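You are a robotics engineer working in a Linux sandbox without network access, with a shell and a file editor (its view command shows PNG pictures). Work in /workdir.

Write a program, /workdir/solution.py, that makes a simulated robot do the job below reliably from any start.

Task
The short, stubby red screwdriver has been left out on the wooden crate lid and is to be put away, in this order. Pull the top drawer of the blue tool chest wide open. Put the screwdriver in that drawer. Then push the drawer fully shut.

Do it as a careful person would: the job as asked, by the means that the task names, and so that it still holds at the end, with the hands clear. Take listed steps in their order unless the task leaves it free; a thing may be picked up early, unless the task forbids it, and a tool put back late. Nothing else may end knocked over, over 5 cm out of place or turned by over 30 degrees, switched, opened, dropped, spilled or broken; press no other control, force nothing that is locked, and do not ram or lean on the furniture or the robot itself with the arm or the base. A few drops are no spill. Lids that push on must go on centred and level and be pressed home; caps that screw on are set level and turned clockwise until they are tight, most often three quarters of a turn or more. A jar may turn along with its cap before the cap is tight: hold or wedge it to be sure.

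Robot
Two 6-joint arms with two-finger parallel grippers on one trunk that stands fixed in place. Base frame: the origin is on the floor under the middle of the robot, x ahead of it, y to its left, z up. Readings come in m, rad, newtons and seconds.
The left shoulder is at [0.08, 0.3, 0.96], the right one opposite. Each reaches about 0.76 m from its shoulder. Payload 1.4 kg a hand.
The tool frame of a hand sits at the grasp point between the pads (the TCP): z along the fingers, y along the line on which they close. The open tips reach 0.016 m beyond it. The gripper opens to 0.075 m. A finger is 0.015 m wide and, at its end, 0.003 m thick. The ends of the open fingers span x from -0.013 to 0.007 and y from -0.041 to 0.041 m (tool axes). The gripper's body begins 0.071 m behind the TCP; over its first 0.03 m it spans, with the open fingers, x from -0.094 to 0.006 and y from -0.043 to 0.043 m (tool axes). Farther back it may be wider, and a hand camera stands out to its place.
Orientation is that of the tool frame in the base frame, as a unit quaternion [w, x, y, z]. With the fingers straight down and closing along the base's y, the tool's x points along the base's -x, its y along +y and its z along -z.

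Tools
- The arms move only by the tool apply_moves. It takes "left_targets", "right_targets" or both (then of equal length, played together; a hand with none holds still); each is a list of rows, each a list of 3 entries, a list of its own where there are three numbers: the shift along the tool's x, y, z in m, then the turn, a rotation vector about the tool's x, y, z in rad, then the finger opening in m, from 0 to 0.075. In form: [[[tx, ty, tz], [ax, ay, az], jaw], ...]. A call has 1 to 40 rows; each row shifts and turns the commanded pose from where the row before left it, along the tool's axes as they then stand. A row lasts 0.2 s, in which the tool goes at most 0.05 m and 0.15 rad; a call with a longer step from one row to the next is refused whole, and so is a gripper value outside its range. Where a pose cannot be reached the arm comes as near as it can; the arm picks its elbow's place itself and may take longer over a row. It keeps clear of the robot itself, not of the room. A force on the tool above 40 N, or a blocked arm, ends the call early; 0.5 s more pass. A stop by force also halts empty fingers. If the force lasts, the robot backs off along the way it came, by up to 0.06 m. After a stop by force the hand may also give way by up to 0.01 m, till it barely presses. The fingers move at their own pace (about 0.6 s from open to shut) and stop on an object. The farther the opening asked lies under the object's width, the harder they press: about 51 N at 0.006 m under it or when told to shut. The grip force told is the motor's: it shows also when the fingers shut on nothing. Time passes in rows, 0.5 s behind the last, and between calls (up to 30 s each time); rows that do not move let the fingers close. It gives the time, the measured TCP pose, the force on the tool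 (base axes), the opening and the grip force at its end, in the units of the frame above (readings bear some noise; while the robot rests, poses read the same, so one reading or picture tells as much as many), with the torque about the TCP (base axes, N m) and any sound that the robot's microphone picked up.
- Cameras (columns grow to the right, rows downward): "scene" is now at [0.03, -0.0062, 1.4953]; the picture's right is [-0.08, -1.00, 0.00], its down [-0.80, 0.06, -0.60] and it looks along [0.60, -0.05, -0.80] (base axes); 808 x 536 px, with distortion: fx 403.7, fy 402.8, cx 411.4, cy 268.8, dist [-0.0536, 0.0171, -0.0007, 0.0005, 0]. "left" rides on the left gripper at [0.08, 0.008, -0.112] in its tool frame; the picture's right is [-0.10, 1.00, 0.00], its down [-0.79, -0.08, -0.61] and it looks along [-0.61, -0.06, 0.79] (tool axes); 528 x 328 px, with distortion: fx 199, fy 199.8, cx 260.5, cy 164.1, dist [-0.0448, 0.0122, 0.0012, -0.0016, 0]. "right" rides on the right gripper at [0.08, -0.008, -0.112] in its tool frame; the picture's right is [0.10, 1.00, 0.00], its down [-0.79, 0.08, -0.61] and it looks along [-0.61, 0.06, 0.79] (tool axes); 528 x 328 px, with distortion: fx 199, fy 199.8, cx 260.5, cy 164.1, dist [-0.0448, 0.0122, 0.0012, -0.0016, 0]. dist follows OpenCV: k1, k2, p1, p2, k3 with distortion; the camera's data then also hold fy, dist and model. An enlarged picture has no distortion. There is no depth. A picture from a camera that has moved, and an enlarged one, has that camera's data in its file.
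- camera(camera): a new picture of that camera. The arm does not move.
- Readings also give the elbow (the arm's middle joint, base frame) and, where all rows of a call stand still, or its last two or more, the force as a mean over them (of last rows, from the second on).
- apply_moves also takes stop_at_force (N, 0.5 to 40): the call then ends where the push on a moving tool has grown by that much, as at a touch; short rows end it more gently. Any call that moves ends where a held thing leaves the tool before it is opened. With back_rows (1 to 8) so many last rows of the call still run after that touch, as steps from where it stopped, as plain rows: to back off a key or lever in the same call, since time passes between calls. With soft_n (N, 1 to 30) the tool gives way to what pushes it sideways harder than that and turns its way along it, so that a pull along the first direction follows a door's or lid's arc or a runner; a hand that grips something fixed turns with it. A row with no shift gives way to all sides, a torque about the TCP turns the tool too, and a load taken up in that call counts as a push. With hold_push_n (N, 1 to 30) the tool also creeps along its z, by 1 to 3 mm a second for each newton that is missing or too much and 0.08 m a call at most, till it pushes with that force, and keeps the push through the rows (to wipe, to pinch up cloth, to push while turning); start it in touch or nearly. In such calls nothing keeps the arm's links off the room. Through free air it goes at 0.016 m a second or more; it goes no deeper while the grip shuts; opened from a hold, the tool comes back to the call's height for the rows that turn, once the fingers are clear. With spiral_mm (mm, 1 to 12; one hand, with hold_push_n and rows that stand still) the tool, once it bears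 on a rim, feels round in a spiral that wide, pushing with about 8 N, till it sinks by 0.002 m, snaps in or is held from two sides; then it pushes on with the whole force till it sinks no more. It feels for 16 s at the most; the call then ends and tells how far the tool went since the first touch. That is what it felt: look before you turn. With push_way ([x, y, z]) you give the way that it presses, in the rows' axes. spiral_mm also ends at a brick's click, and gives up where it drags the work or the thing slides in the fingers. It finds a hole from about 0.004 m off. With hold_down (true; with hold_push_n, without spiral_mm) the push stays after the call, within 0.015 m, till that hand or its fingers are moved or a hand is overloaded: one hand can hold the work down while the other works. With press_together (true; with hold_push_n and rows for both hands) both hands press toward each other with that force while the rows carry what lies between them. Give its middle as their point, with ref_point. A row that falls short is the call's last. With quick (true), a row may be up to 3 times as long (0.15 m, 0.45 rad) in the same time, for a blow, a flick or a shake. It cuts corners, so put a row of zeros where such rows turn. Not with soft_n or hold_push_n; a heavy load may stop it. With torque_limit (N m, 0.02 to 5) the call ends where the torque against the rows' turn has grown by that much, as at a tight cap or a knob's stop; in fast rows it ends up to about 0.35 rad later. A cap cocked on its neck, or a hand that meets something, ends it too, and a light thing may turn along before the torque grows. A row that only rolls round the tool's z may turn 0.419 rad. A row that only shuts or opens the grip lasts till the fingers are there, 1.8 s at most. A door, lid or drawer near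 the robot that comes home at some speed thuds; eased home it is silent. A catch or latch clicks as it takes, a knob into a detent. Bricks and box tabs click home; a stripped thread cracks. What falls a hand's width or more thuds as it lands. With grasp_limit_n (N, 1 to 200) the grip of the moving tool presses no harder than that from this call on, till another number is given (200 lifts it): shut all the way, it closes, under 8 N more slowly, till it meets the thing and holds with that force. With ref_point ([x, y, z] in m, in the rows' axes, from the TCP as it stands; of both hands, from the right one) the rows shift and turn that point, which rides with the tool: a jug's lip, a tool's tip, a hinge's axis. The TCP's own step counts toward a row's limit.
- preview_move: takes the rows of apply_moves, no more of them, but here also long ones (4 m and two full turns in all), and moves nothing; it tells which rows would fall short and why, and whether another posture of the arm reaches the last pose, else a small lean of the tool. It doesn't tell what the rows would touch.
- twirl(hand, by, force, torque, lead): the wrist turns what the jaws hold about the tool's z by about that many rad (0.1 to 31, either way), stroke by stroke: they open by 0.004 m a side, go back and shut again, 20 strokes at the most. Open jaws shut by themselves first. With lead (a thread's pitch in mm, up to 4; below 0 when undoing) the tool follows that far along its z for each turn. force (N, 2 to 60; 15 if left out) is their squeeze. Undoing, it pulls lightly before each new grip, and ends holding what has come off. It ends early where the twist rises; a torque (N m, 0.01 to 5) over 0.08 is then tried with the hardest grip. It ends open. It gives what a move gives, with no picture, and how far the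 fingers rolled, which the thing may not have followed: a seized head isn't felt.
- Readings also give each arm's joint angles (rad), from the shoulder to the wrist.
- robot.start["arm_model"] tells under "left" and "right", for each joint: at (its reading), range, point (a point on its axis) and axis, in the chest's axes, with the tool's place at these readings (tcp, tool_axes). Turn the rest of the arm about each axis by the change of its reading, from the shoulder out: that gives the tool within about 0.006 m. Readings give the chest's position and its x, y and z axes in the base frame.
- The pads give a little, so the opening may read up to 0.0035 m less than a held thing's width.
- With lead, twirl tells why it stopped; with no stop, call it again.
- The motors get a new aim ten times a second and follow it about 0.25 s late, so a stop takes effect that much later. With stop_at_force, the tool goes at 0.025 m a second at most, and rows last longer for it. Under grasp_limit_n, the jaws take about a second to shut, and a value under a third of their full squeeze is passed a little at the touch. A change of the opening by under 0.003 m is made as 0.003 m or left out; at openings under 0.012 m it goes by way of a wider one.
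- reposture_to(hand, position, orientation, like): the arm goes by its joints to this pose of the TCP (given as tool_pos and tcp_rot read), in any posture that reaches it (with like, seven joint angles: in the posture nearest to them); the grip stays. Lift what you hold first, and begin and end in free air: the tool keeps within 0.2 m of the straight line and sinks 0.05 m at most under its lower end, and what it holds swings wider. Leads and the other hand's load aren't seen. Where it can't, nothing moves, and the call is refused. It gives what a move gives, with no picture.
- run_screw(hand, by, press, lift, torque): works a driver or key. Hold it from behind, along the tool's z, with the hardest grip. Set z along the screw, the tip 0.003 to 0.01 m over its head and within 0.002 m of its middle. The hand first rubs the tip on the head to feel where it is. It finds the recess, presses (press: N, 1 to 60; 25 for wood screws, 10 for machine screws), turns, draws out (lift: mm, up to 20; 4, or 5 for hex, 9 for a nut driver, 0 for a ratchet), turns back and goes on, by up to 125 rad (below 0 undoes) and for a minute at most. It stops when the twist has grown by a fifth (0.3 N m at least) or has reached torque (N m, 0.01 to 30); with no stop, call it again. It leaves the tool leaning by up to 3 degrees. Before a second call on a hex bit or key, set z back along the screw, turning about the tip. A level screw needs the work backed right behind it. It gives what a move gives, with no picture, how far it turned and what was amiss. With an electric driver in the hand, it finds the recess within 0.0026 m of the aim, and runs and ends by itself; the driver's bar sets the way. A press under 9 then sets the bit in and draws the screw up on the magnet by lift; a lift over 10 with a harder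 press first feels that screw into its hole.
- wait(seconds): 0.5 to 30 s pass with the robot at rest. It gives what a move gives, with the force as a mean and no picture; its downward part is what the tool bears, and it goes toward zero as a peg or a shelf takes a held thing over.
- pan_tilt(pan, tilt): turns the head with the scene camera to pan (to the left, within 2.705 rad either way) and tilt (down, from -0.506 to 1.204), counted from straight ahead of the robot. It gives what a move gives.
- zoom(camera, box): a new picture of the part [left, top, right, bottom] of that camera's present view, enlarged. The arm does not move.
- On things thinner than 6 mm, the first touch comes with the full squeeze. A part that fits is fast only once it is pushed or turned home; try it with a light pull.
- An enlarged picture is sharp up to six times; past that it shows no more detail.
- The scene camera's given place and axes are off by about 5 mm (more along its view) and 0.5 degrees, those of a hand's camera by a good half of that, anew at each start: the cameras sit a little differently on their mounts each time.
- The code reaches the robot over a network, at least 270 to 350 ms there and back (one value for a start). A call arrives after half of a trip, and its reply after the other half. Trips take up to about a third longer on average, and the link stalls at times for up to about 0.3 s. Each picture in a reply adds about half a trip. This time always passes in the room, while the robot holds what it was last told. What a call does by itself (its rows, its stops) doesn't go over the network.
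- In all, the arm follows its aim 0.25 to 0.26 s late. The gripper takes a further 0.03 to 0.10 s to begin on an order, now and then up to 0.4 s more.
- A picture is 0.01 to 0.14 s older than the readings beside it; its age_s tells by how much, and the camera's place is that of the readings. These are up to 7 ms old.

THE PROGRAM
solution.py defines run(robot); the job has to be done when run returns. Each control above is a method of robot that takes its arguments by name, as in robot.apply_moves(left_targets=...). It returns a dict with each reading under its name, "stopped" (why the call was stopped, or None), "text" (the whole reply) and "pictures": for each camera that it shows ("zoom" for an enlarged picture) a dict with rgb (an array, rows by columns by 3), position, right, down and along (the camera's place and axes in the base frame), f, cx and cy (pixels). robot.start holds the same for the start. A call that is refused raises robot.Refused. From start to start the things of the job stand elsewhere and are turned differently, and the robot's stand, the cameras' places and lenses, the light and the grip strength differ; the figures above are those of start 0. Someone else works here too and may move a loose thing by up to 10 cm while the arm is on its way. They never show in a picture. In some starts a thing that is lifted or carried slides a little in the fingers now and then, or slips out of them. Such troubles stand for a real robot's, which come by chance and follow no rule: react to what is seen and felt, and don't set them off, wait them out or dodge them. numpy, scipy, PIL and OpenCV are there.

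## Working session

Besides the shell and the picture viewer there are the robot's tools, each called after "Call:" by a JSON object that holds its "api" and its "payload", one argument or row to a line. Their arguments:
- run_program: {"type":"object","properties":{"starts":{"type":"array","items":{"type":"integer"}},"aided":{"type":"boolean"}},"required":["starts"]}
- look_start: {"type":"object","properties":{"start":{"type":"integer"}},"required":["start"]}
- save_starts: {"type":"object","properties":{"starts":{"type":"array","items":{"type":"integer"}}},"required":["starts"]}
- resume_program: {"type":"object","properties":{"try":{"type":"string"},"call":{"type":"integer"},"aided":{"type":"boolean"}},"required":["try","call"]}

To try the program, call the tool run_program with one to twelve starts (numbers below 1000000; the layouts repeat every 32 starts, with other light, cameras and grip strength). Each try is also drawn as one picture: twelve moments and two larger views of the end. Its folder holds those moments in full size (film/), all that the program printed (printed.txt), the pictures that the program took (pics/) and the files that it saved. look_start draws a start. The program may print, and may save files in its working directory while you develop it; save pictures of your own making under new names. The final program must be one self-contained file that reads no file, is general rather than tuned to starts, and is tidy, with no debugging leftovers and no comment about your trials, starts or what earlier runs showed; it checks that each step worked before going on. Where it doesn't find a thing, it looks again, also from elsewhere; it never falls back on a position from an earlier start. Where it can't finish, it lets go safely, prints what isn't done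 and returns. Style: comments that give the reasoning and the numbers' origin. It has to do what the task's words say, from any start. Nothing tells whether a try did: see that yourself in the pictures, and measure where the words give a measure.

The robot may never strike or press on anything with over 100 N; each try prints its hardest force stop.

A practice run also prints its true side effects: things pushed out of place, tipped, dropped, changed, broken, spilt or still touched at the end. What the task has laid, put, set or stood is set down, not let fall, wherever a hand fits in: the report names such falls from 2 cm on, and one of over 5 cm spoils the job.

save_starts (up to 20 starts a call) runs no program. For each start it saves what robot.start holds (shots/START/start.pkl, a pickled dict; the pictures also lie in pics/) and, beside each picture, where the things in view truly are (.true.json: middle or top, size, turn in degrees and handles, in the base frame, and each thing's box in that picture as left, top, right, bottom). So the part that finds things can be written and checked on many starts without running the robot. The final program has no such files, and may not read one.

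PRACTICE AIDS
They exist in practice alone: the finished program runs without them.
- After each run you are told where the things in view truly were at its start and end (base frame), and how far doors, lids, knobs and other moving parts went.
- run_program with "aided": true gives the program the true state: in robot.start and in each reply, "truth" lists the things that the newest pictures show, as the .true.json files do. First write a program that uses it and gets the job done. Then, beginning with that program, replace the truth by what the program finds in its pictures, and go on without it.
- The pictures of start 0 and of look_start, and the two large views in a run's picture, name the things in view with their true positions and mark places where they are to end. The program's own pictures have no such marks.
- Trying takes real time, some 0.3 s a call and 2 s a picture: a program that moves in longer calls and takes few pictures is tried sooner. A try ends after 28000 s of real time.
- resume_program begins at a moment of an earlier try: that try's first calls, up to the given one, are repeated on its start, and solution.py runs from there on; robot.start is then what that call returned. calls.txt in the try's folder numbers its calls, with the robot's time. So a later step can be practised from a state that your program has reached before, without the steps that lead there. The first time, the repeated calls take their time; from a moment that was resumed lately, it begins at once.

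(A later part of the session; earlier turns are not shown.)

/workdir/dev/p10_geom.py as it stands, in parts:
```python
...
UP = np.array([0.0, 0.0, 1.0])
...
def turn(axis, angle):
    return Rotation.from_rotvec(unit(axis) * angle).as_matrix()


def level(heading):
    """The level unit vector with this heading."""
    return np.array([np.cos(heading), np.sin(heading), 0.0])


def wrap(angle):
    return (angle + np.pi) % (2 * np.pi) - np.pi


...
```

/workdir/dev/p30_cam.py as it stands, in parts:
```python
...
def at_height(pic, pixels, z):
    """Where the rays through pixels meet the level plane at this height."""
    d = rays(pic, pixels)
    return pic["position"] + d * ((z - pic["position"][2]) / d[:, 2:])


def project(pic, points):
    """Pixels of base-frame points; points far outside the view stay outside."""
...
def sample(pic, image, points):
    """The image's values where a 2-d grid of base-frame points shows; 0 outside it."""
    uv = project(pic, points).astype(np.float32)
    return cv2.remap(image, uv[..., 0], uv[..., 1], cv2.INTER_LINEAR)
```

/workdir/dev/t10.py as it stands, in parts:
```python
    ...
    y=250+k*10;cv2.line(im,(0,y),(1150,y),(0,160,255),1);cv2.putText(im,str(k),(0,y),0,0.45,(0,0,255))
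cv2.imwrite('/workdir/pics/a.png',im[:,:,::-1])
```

```bash
cd /workdir; cat > dev/env.py <<'EOF'
import glob,pickle,json,sys,os,time
for f in sorted(glob.glob('/workdir/dev/p[0-9]*.py')): exec(open(f).read())
np.set_printoptions(precision=4,suppress=True,linewidth=200)
def data(s,run='009'): return pickle.load(open(f'/workdir/runs/{run}_start{s}/data.pkl','rb'))
def load(f):
    f=f.replace('.png','').replace('.json','')
    c=json.load(open(f+'.json'));c['rgb']=cv2.imread(f+'.png')[:,:,::-1].copy()
    for k in('position','right','down','along'):c[k]=np.array(c[k])
    return c
def sheet(ims,cols,w,out='/workdir/pics/a.png'):
    ims=[cv2.resize(i if i.ndim==3 else np.dstack([i]*3),(w,int(i.shape[0]*w/i.shape[1])),interpolation=cv2.INTER_AREA) for i in ims]
    h=max(i.shape[0] for i in ims);W=np.zeros((h*((len(ims)+cols-1)//cols),w*cols,3),np.uint8)
    for k,i in enumerate(ims):W[(k//cols)*h:(k//cols)*h+i.shape[0],(k%cols)*w:(k%cols+1)*w]=i
    cv2.imwrite(out,W[:,:,::-1])
S9=[1,2,3,4,5,9,16,18,23,24]
EOF
cat > dev/t11.py <<'EOF'
exec(open('/workdir/dev/env.py').read())
ims=[]
for s in (1,2,3,5,16,23,24):
    D=data(s);ims+=[D[k]['pic']['rgb'] for k in('lid','near','near_z','pull_z')]
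sheet(ims,4,400)
EOF
python3 dev/t11.py
```

```text
(no output)
```

View /workdir/pics/a.png

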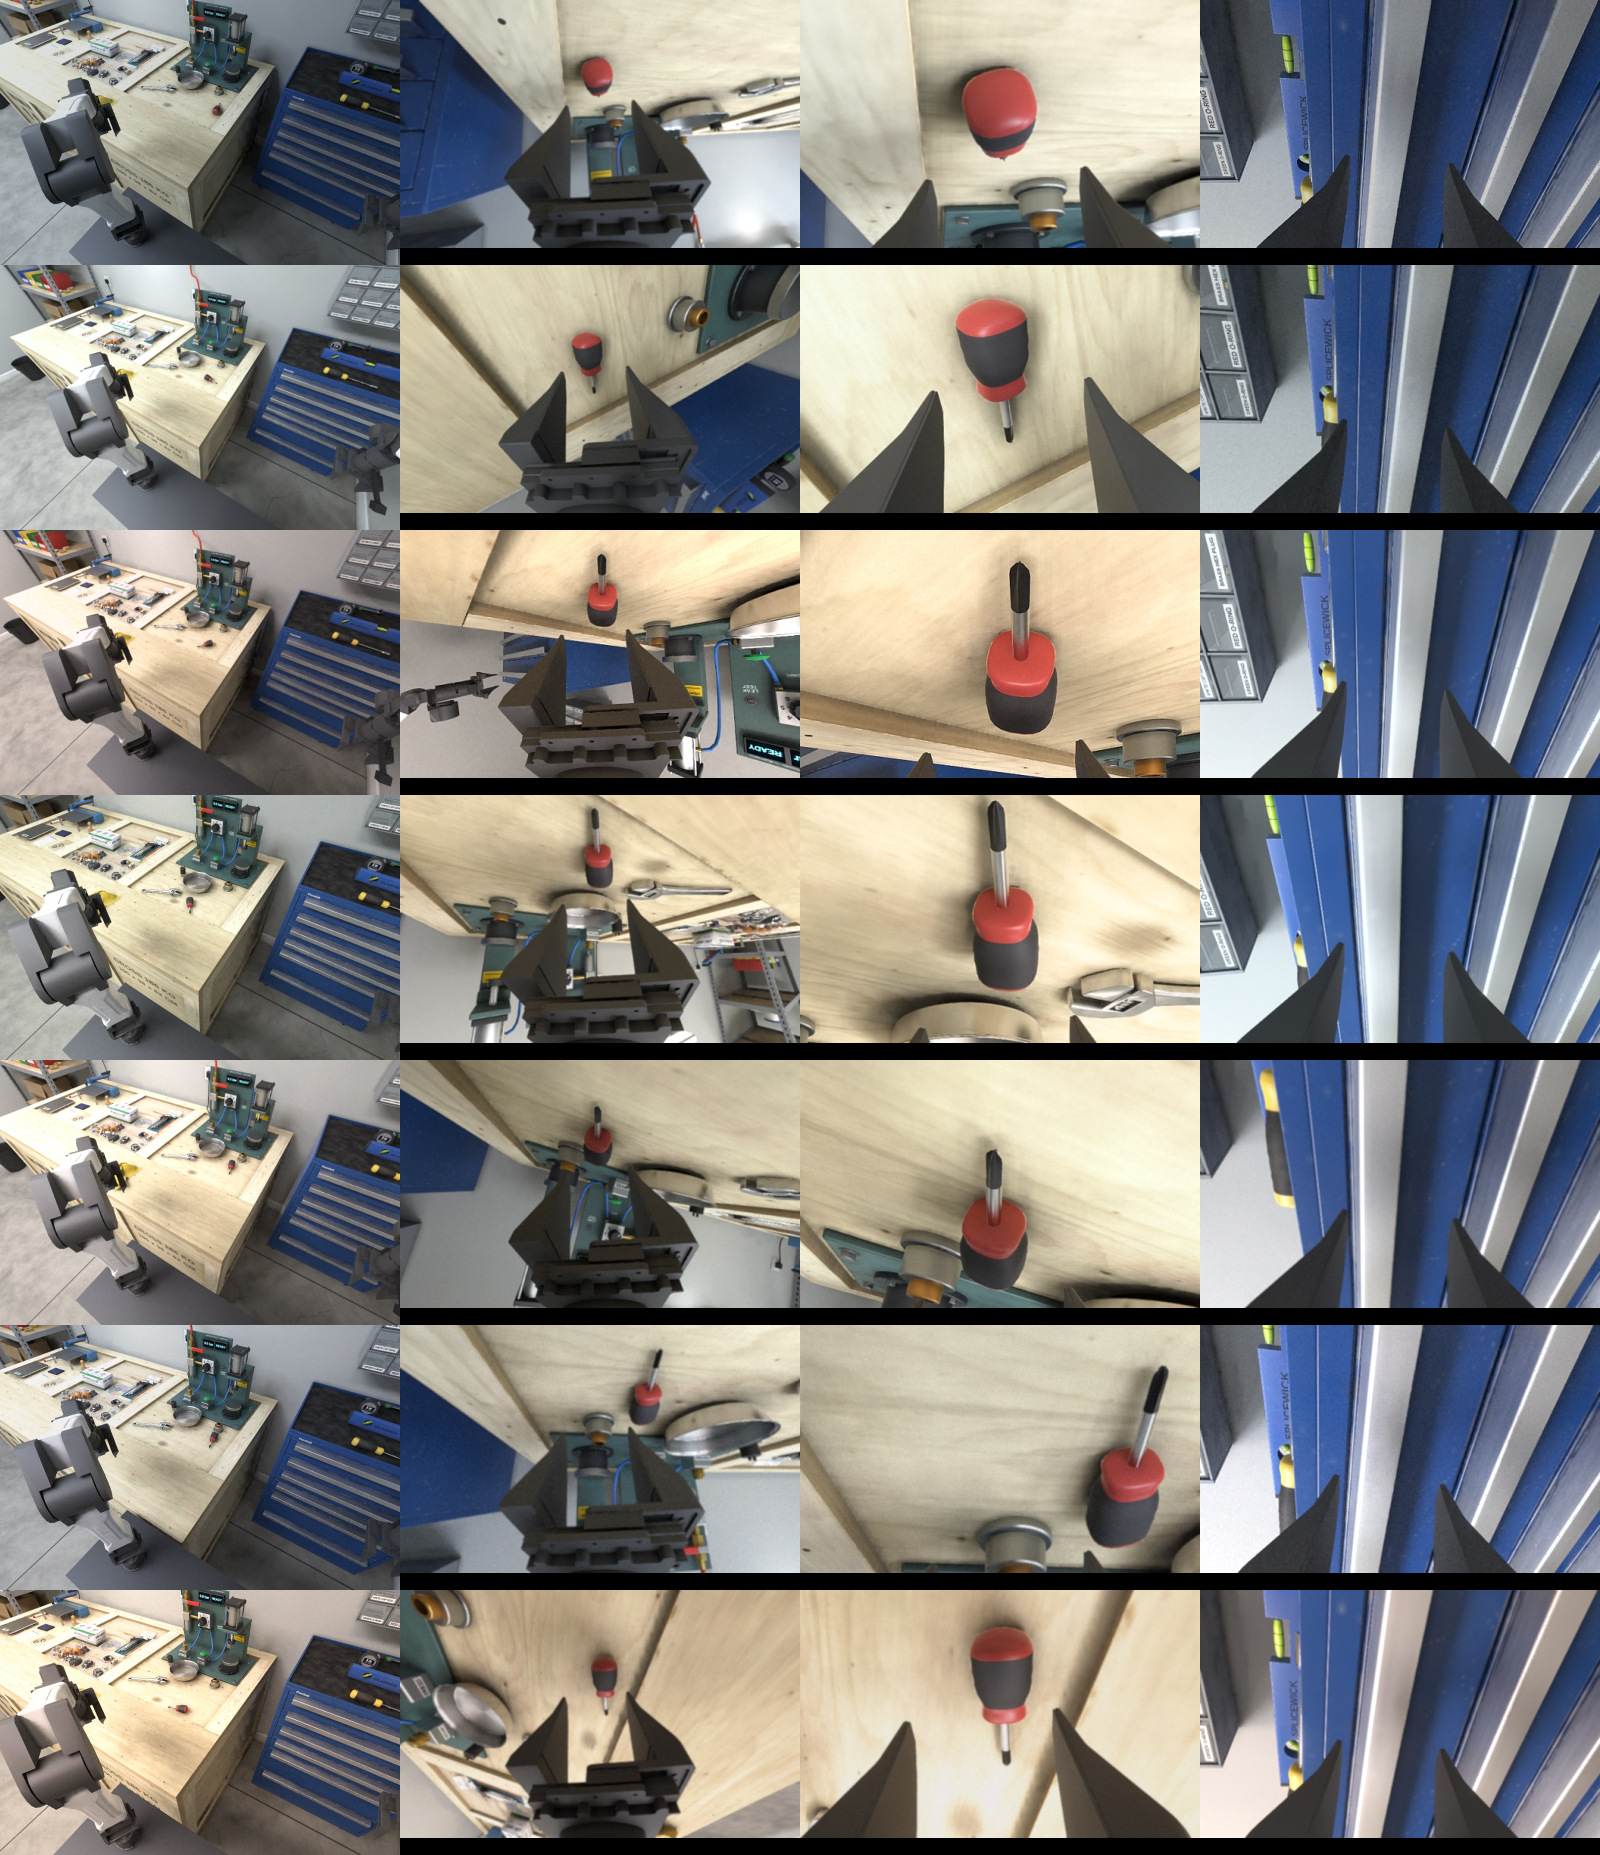

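```bash
cd /workdir; cat > dev/p05_const.py <<'EOF'
# ---------------------------------------------------------------- the things' sizes (m)

# Tool chest, measured on enlarged pictures and by touch. Each pull is an angle strip
# with a lip that hangs down; "the pull" below is the middle of the top lip's front.
PULL_HEIGHT = 0.912     # above the floor
PULL_LENGTH = 0.597
LIP_HEIGHT = 0.022
PULL_SPACING = 0.093    # from one drawer to the next
FACE_BEHIND = 0.028     # from the pull to the drawer's face
TRAVEL = 0.375          # from shut to the runners' stop
INSIDE_FRONT = 0.047    # from the pull to the drawer's inside
INSIDE_HALF_WIDTH = 0.304
DRAWER_FLOOR, SIDE_TOP, FRONT_TOP = 0.852, 0.916, 0.928

# Crate lid: a panel, framed by battens and a front board that stand 18 mm proud.
PANEL, BOARD = 0.800, 0.818

# Screwdriver: rings as (distance from the butt, half width, colour up to the next ring).
RED, BLACK, STEEL = 1, 2, 3
PROFILE = [(0.000, 0.0060, RED), (0.002, 0.0120, RED), (0.005, 0.0155, RED),
           (0.0085, 0.0170, BLACK), (0.026, 0.0170, BLACK), (0.034, 0.0155, BLACK),
           (0.041, 0.0132, RED), (0.044, 0.0130, RED), (0.048, 0.0140, RED),
           (0.051, 0.0125, RED), (0.052, 0.0030, STEEL), (0.079, 0.0030, BLACK),
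           (0.091, 0.0028, BLACK), (0.095, 0.0008, BLACK)]
GRIP_AT = 0.021         # the middle of the handle's thick part, from the butt
AXIS_HEIGHT = 0.0165    # of its axis over what it lies on


EOF
cat > dev/p40_see.py <<'EOF'
def soft(x):
    """A smooth step from 0 to 1 as x passes from about -2 to 2."""
    return 1 / (1 + np.exp(-np.clip(x, -20, 20)))


def log_colours(rgb):
    """Logs of the channels: their differences hardly change with the brightness."""
    return np.moveaxis(np.log(cv2.GaussianBlur(rgb.astype(np.float32), (0, 0), 0.7) + 10), -1, 0)


def redness(rgb):
    """Near 1 on the handle's red (log R/G about 0.9; wood stays under 0.3). Brass is
    told from it by having much more green than blue."""
    r, g, b = log_colours(rgb)
    return soft((r - g - np.maximum(g - b - 0.2, 0) - 0.45) / 0.05)


def blueness(rgb):
    """Near 1 on the chest's paint (log B/R over 1; aluminium stays under 0.5)."""
    r, _, b = log_colours(rgb)
    return soft((b - r - 0.62) / 0.07)


class Chest:
    """The shut top drawer's pull, and the chest's axes: inward, to the left and up."""

    def __init__(self, pull, heading):
        self.pull, self.heading = pull, heading
        self.axes = turn(UP, heading)
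        self.inward, self.left = self.axes[:, 0], self.axes[:, 1]

    def front(self, sideways, heights):
        """A grid of points on the plane of the lips, from the pull."""
        return self.pull + sideways[None, :, None] * self.left + heights[:, None, None] * UP


def spot_chest(pic):
    """Roughly where the chest is: the upright plane on which the three top lips show
    as bare metal with blue paint below, each at its height."""
    blue = blueness(pic["rgb"]).astype(np.float32)
    sideways = np.arange(-0.8, 0.8, 0.01)
    lips = -PULL_SPACING * np.arange(3)
    heights = np.r_[lips - 0.004, lips - LIP_HEIGHT / 2 - 0.008]
    best, chest = 0.6 * PULL_LENGTH / 0.01, None
    for heading in np.radians(np.arange(-20, 21, 2)):
        for x in np.arange(0.5, 1.1, 0.005):
            guess = Chest(np.array([x, -0.2, PULL_HEIGHT]), heading)
            seen = sample(pic, blue, guess.front(sideways, heights))
            match = ((1 - seen[:3]) * seen[3:]).mean(0)
            if match.sum() > best:
                best = match.sum()
                middle = np.median(sideways[match > 0.5 * match.max()])
                chest = Chest(guess.pull + middle * guess.left, heading)
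    return chest


def measure_chest(pic, rough):
    """Place the chest by the lower corners of its top lip. They are level and a known
    length apart, which fixes range and heading. None if the lip isn't seen whole."""
    sideways, heights = np.arange(-0.38, 0.38, 0.001), np.arange(0.004, -0.032, -0.0005)
    blue = sample(pic, blueness(pic["rgb"]).astype(np.float32), rough.front(sideways, heights))
    edge = ((1 - blue[:-8]) * blue[8:])  # metal, and paint 4 mm lower
    columns = np.flatnonzero((edge.max(0) > 0.5) & (abs(sideways) < 0.26))
    if len(columns) < 300:
        return None
    lower = (heights[:-8] - 0.002) @ edge[:, columns]**2 / (edge[:, columns]**2).sum(0)
    line = least_squares(lambda c: np.polyval(c, sideways[columns]) - lower, [0, np.median(lower)],
                         loss="soft_l1", f_scale=0.0005).x
    rows = np.round((heights[0] - np.polyval(line, sideways) - 0.005) / 0.0005).astype(int)
    on_lip = cv2.blur(blue, (1, 7))[np.clip(rows, 0, len(heights) - 1), np.arange(len(sideways))]
    middle = len(sideways) // 2
    painted = np.flatnonzero(np.convolve(on_lip, np.ones(5) / 5, "same") > 0.5)
    if not (painted < middle).any() or not (painted > middle).any():
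        return None
    ends = sideways[[painted[painted < middle].max(), painted[painted > middle].min()]]
    corners = rough.pull + ends[:, None] * rough.left + np.polyval(line, ends)[:, None] * UP
    scale = PULL_LENGTH / (ends[1] - ends[0])
    if abs(scale - 1) > 0.05:
        return None
    downward = (corners - pic["position"]) / (pic["position"][2] - corners[:, 2:])
    right, left = pic["position"] + downward * PULL_LENGTH / np.linalg.norm(downward[1] - downward[0])
    along = left - right
    return Chest((left + right) / 2 + LIP_HEIGHT / 2 * UP, np.arctan2(-along[0], along[1]))


class Screwdriver:
    """A pose: the point on the axis to grip at, and axes (to the tip, sideways, up)."""

    def __init__(self, grip, axes):
        self.grip, self.axes = grip, axes

    @property
    def heading(self):
        return np.arctan2(self.axes[1, 0], self.axes[0, 0])

    def rings(self):
        """Surface points, ring by ring. The section is a rounded square."""
        a = np.linspace(0, 2 * np.pi, 16, endpoint=False)
        section = np.c_[0 * a, np.cos(a), np.sin(a)] / (abs(np.cos(a))**2.8
                                                        + abs(np.sin(a))**2.8)[:, None]**(1 / 2.8)
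        along, width = np.array(PROFILE)[:, :2].T
        local = width[:, None, None] * section + (along - GRIP_AT)[:, None, None] * [1, 0, 0]
        return self.grip + local @ self.axes.T


class Match:
    """Scores screwdriver poses by drawing them over a square part of a picture."""

    def __init__(self, pic, centre, half, size):
        self.pic, self.size = pic, size
        self.corner, self.scale = np.asarray(centre) - half, size / (2 * half)
        warp = np.c_[np.eye(2) * self.scale, -self.corner * self.scale]
        rgb = cv2.GaussianBlur(pic["rgb"], (0, 0), max(0.3, 0.4 / self.scale))
        rgb = cv2.warpAffine(rgb, warp, (size, size), borderValue=(200, 200, 200))
        self.red = redness(rgb)
        # The black grip is about a third as bright as the red beside it.
        bright = np.average(rgb[..., 0], weights=self.red + 1e-9)
        dark = soft((0.55 - rgb.max(2) / bright) / 0.04) * (1 - self.red)
        # Dark counts for less than red either way: fingers and shadows are dark too.
        self.gains = {RED: 2 * self.red - 1 + 0.4 * dark, BLACK: 1.3 * dark - 0.8}

    def draw(self, thing):
        corners = np.round((project(self.pic, thing.rings()) - self.corner) * self.scale * 16)
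        corners = np.clip(corners, -1e5, 1e5).astype(np.int32)
        viewer = (self.pic["position"] - thing.grip) @ thing.axes[:, 0] + GRIP_AT
        labels = np.zeros((self.size, self.size), np.uint8)
        for k in sorted(range(len(PROFILE) - 1),
                        key=lambda k: -abs((PROFILE[k][0] + PROFILE[k + 1][0]) / 2 - viewer)):
            hull = cv2.convexHull(corners[k:k + 2].reshape(-1, 2))
            cv2.fillConvexPoly(labels, hull, PROFILE[k][2], shift=4)
        return labels

    def score(self, thing):
        labels = self.draw(thing)
        return sum(gain[labels == colour].sum() for colour, gain in self.gains.items())

    def quality(self, thing):
        """From 0 to 1: how well both the red parts and the black grip agree."""
        labels = self.draw(thing)
        red, black = labels == RED, labels == BLACK
        overlap = self.red[red].sum() / max(np.maximum(self.red, red).sum(), 1)
        return overlap * ((self.gains[BLACK][black] > 0).sum() + 1) / (black.sum() + 1)

    def refine(self, thing, free, rounds=2):
        """The best pose near this one. Unless free, it stays level at its height."""
        def pose(v):
            v = np.r_[v, 0, 0] if not free else v
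            return Screwdriver(thing.grip + 0.004 * v[[0, 1, 3]],
                               thing.axes @ turn(UP, 0.12 * v[2]) @ turn([0, 1, 0], 0.08 * v[4]))

        v = np.zeros(5 if free else 3)
        for _ in range(rounds):
            v = minimize(lambda v: -self.score(pose(v)), v, method="Nelder-Mead",
                         options={"initial_simplex": v + np.r_[[0 * v], np.eye(len(v))],
                                  "xatol": 0.05, "fatol": 0.5, "maxfev": 250}).x
        return pose(v)


def spot_screwdriver(pic, near, radius):
    """The screwdriver lying within a radius of a point, roughly; or None."""
    red = redness(pic["rgb"])
    _, _, stats, centres = cv2.connectedComponentsWithStats((red > 0.5).astype(np.uint8))
    height = near[2]
    best, found = 0.35, None
    for area, centre in zip(stats[1:, cv2.CC_STAT_AREA], centres[1:]):
        place = at_height(pic, centre, height)[0]
        depth = (place - pic["position"]) @ pic["along"]
        if depth < 0.04 or np.linalg.norm(place - near) > radius:
            continue
        pixels_per_m = pic["f"] / depth
        if not 1e-4 < area / pixels_per_m**2 < 4e-3:  # a red end shows 2 to 13 cm2
            continue
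        match = Match(pic, centre, 0.10 * pixels_per_m, 110)
        guesses = []
        for heading in np.radians(np.arange(0, 360, 20)):
            for end in (0.004, 0.047):  # the blob is either the butt or the collar
                guess = Screwdriver(place + (GRIP_AT - end) * level(heading), turn(UP, heading))
                guesses.append((match.score(guess), guess))
        guesses.sort(key=lambda g: -g[0])
        thing = max((match.refine(guess, False, 1) for _, guess in guesses[:4]), key=match.score)
        if match.quality(thing) > best:
            best, found = match.quality(thing), thing
    return found


def measure_screwdriver(pic, rough, free):
    """The pose refined on an enlarged picture, or None where it doesn't fit."""
    pixels = project(pic, rough.rings()).reshape(-1, 2)
    low, high = pixels.min(0), pixels.max(0)
    match = Match(pic, (low + high) / 2, 0.8 * (high - low).max(), 260)
    thing = match.refine(rough, free)
    return thing if match.quality(thing) > 0.5 else None
EOF
cat > dev/t12.py <<'EOF'
exec(open('/workdir/dev/env.py').read())
ims=[]
def over(pic,th):
    pixels=project(pic,th.rings()).reshape(-1,2);lo,hi=pixels.min(0),pixels.max(0)
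    m=Match(pic,(lo+hi)/2,0.8*(hi-lo).max(),260);L=m.draw(th)
    im=cv2.warpAffine(pic['rgb'],np.c_[np.eye(2)*m.scale,-m.corner*m.scale],(260,260))
    im[cv2.Canny(L*60,20,40)>0]=(0,255,0);return im,m.quality(th)
if __name__=='__main__':
  for s in S9:
    D=data(s);t0=time.time()
    hd=np.array([t for t in D['chest']['truth'] if t['name']=='top tool chest drawer'][0]['handles'][0])
    c=spot_chest(D['chest']['pic']);c2=measure_chest(D['chest_z']['pic'],c)
    print(s,'chest',np.round((c.pull-hd)*1000),round(np.degrees(c.heading),1),c2 and (np.round((c2.pull-hd)*1000).tolist(),round(float(np.degrees(c2.heading)),1)),'%.1fs'%(time.time()-t0),end=' ')
    for k,near,rad,free in(('lid',np.array([0.5,0.4,0.8165]),0.45,False),('near',None,0.15,True)):
        t0=time.time();t=[t for t in D[k]['truth'] if 'stubby' in t['name']][0];G=np.array(t['handles'][0])+[0,0,.0005]
        a=spot_screwdriver(D[k]['pic'],G if near is None else near,rad)
        b=a and measure_screwdriver(D[k+'_z']['pic'],a,free)
        if b is None: print('|',k,'NONE',a,end=' ');continue
        im,q=over(D[k+'_z']['pic'],b);ims.append(im)
        print('|',k,np.round((b.grip-G)*1000,1),'yaw %.0f dip %.0f q %.2f %.1fs'%(np.degrees(wrap(b.heading-np.radians(t['yaw']))),np.degrees(np.arcsin(b.axes[2,0])),q,time.time()-t0),end=' ')
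    print()
  sheet(ims,7,220)
EOF
python3 dev/t12.py
```

```text
1 chest [-3. 30.  0.] 0.0 ([19.0, -7.0, -20.0], 0.1) 0.5s | lid NONE None | near [5.6 3.3 1.1] yaw -2 dip -6 q 0.72 0.3s 
2 chest [ 2. 60.  0.] 0.0 ([12.0, 3.0, -5.0], 0.7) 0.4s | lid NONE None | near [ 0.6  3.9 -2.4] yaw 2 dip -3 q 0.83 0.4s 
3 chest [-8. 65.  0.] 0.0 None 0.4s | lid NONE None | near [3.3 6.5 6.7] yaw -2 dip -10 q 0.81 0.3s Traceback (most recent call last):
  File "/workdir/dev/t12.py", line 12, in <module>
    c=spot_chest(D['chest']['pic']);c2=measure_chest(D['chest_z']['pic'],c)
                                       ~~~~~~~~~~~~~^^^^^^^^^^^^^^^^^^^^^^^
  File "<string>", line 61, in measure_chest
AttributeError: 'NoneType' object has no attribute 'front'
```

View /workdir/pics/a.png

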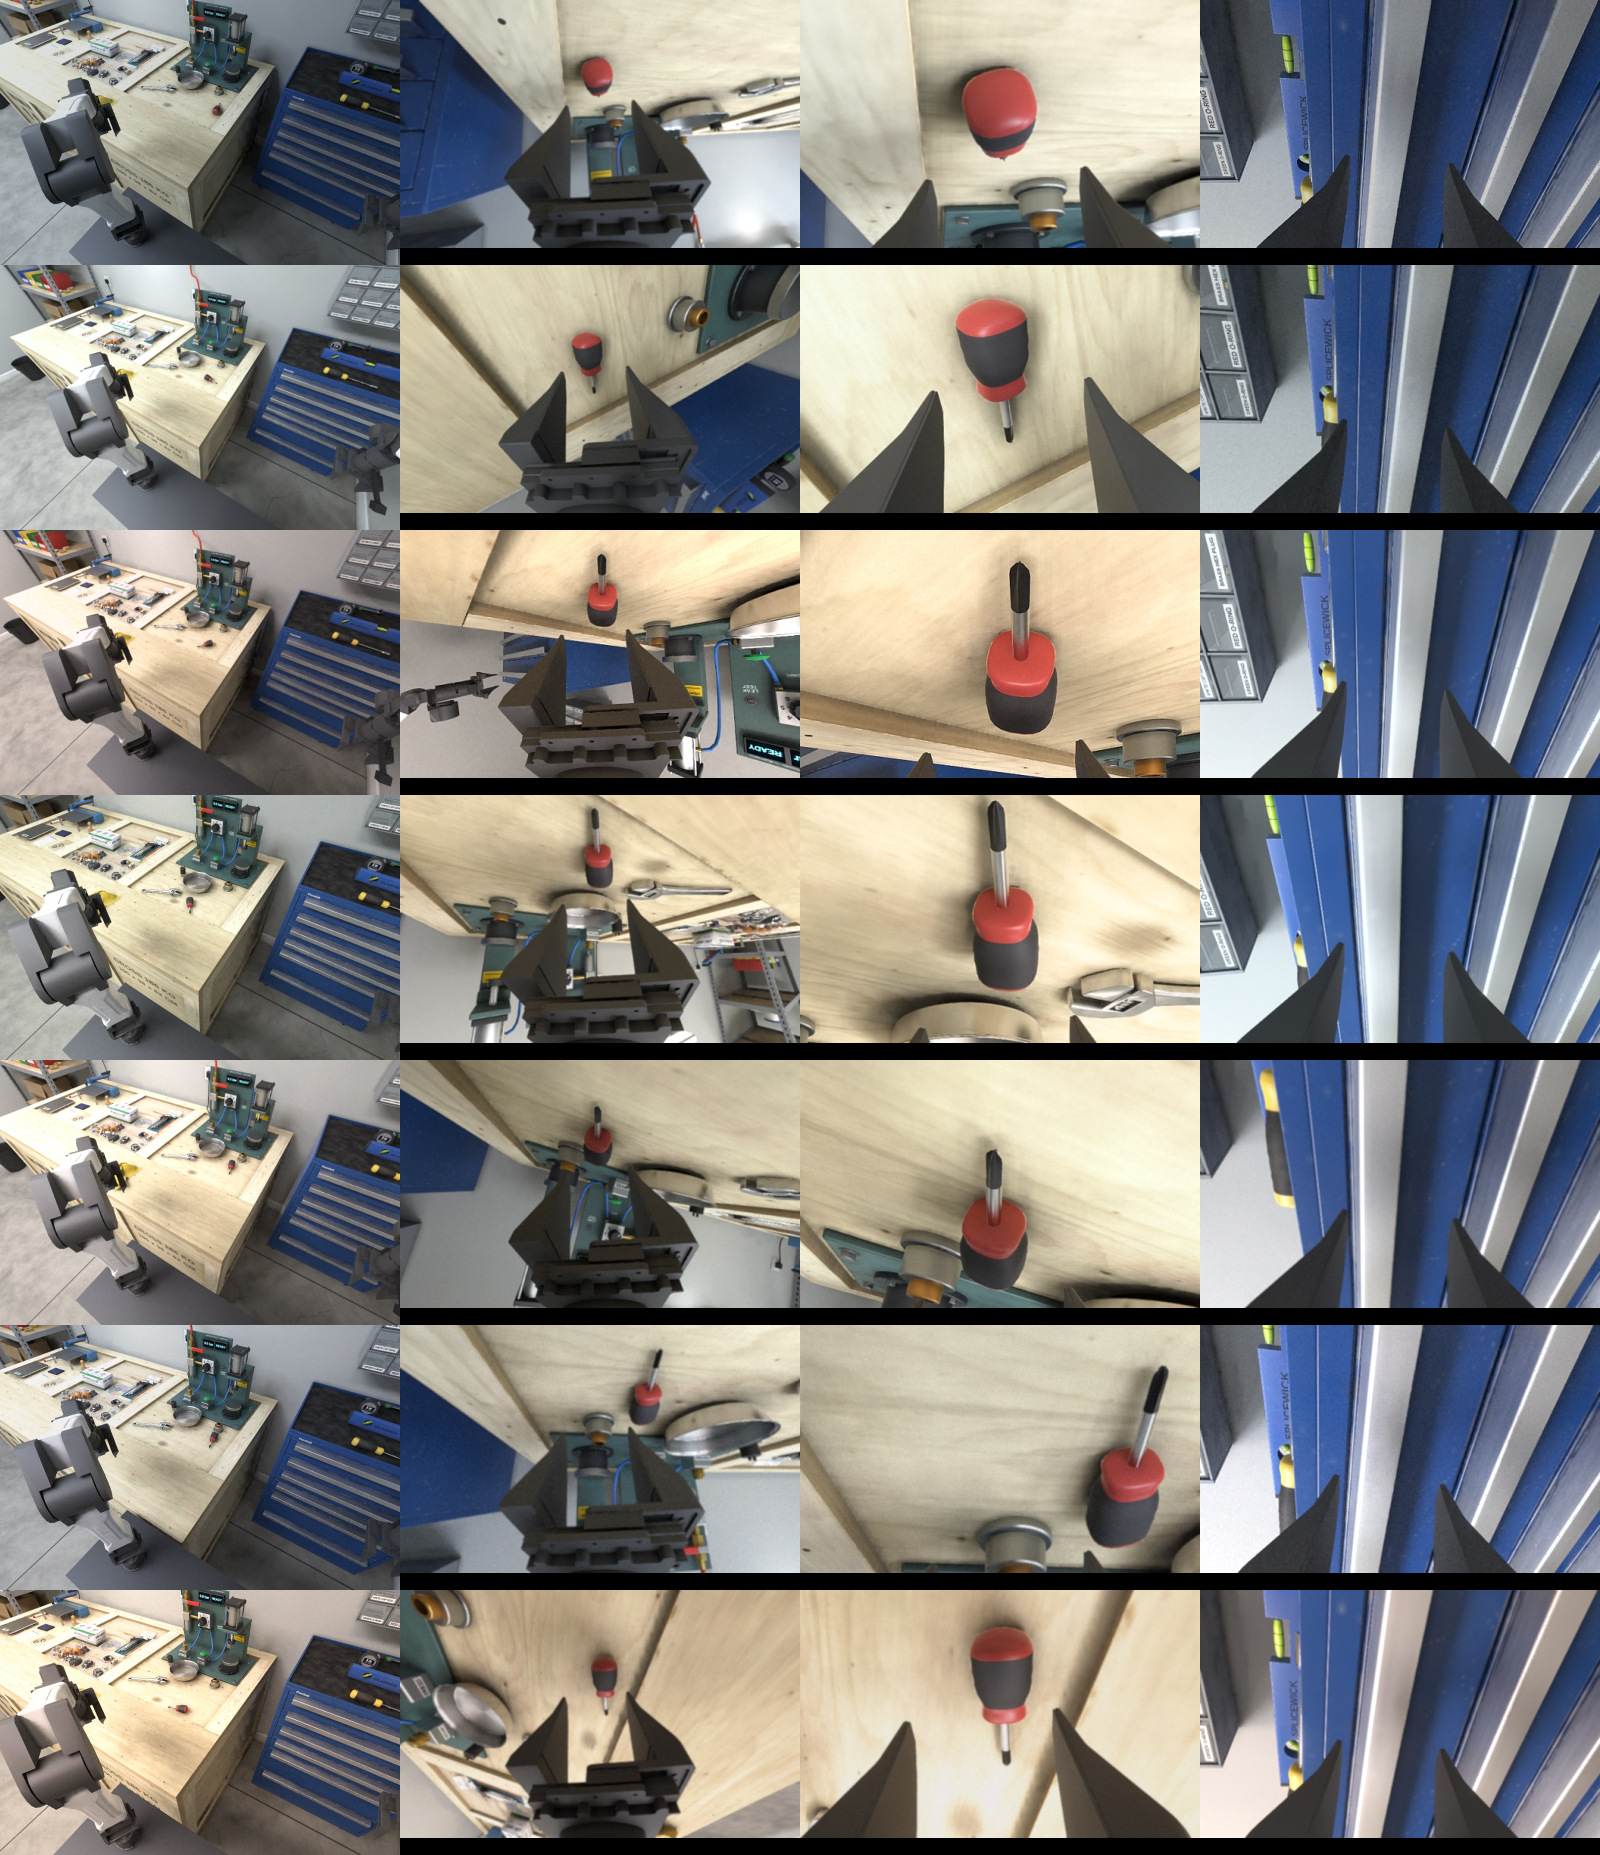

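```bash
cd /workdir; cat > dev/t13.py <<'EOF'
exec(open('/workdir/dev/env.py').read())
ims=[]
for s in (1,3,4):
    D=data(s);p=D['chest_z']['pic'];r,g,b=log_colours(p['rgb'])
    ims+=[p['rgb'],np.clip((b-r+0.2)*160,0,255).astype(np.uint8)]
    p=D['lid']['pic'];t=[t for t in D['lid']['truth'] if 'stubby' in t['name']][0];u,v=project(p,t['centre']).astype(int)
    c=p['rgb'][v-20:v+20,u-30:u+30];ims.append(np.hstack([cv2.resize(c,None,fx=8,fy=8,interpolation=0)]))
sheet(ims,3,480)
for s in S9:
    D=data(s);p=D['chest_z']['pic'];hd=np.array([t for t in D['chest']['truth'] if t['name']=='top tool chest drawer'][0]['handles'][0])
    r,g,b=log_colours(p['rgb']);c=Chest(hd,0)
    v=sample(p,(b-r).astype(np.float32),c.front(np.arange(-0.25,0.1,0.01),np.arange(0.05,-0.05,-0.005)))
    print(s,np.round(np.median(v,1),1))
EOF
python3 dev/t13.py
```

```text
1 [1.  1.  0.9 0.5 0.5 0.5 0.5 0.5 0.2 0.1 0.1 0.1 0.1 0.5 0.8 0.9 0.9 0.9 1.  0.9]
2 [0.6 0.4 0.4 0.4 0.4 0.3 0.1 0.  0.  0.  0.1 0.6 0.8 0.9 0.9 0.9 0.9 0.8 0.5 0.4]
3 [ 0.8  0.6  0.3  0.3  0.3  0.3  0.3  0.1 -0.1 -0.1 -0.1 -0.1  0.1  0.6  0.7  0.7  0.8  0.8  0.8  0.6]
4 [ 0.3  0.3  0.3  0.  -0.1 -0.1 -0.1 -0.1  0.2  0.6  0.7  0.7  0.7  0.8  0.6  0.5  0.3  0.2  0.2  0.2]
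5 [ 0.9  0.6  0.4  0.3  0.3  0.3  0.3  0.  -0.  -0.  -0.  -0.   0.5  0.7  0.8  0.9  0.9  0.9  0.8  0.6]
9 [0.5 0.4 0.4 0.4 0.4 0.1 0.  0.  0.  0.  0.5 0.8 0.9 0.9 0.9 1.  0.8 0.7 0.4 0.3]
16 [ 0.3  0.3  0.3  0.3 -0.  -0.1 -0.1 -0.1 -0.   0.5  0.7  0.8  0.8  0.8  0.8  0.6  0.4  0.2  0.2  0.2]
18 [ 0.8  0.8  0.8  0.6  0.3  0.3  0.3  0.3  0.3 -0.  -0.1 -0.1 -0.1 -0.1  0.3  0.6  0.7  0.8  0.8  0.8]
23 [0.9 0.5 0.4 0.4 0.4 0.4 0.3 0.1 0.  0.  0.  0.  0.6 0.8 0.8 0.9 0.9 0.8 0.7 0.4]
24 [ 0.7  0.7  0.7  0.3  0.1  0.2  0.2  0.2  0.1 -0.1 -0.1 -0.1 -0.1 -0.1  0.4  0.6  0.7  0.7  0.7  0.7]
```

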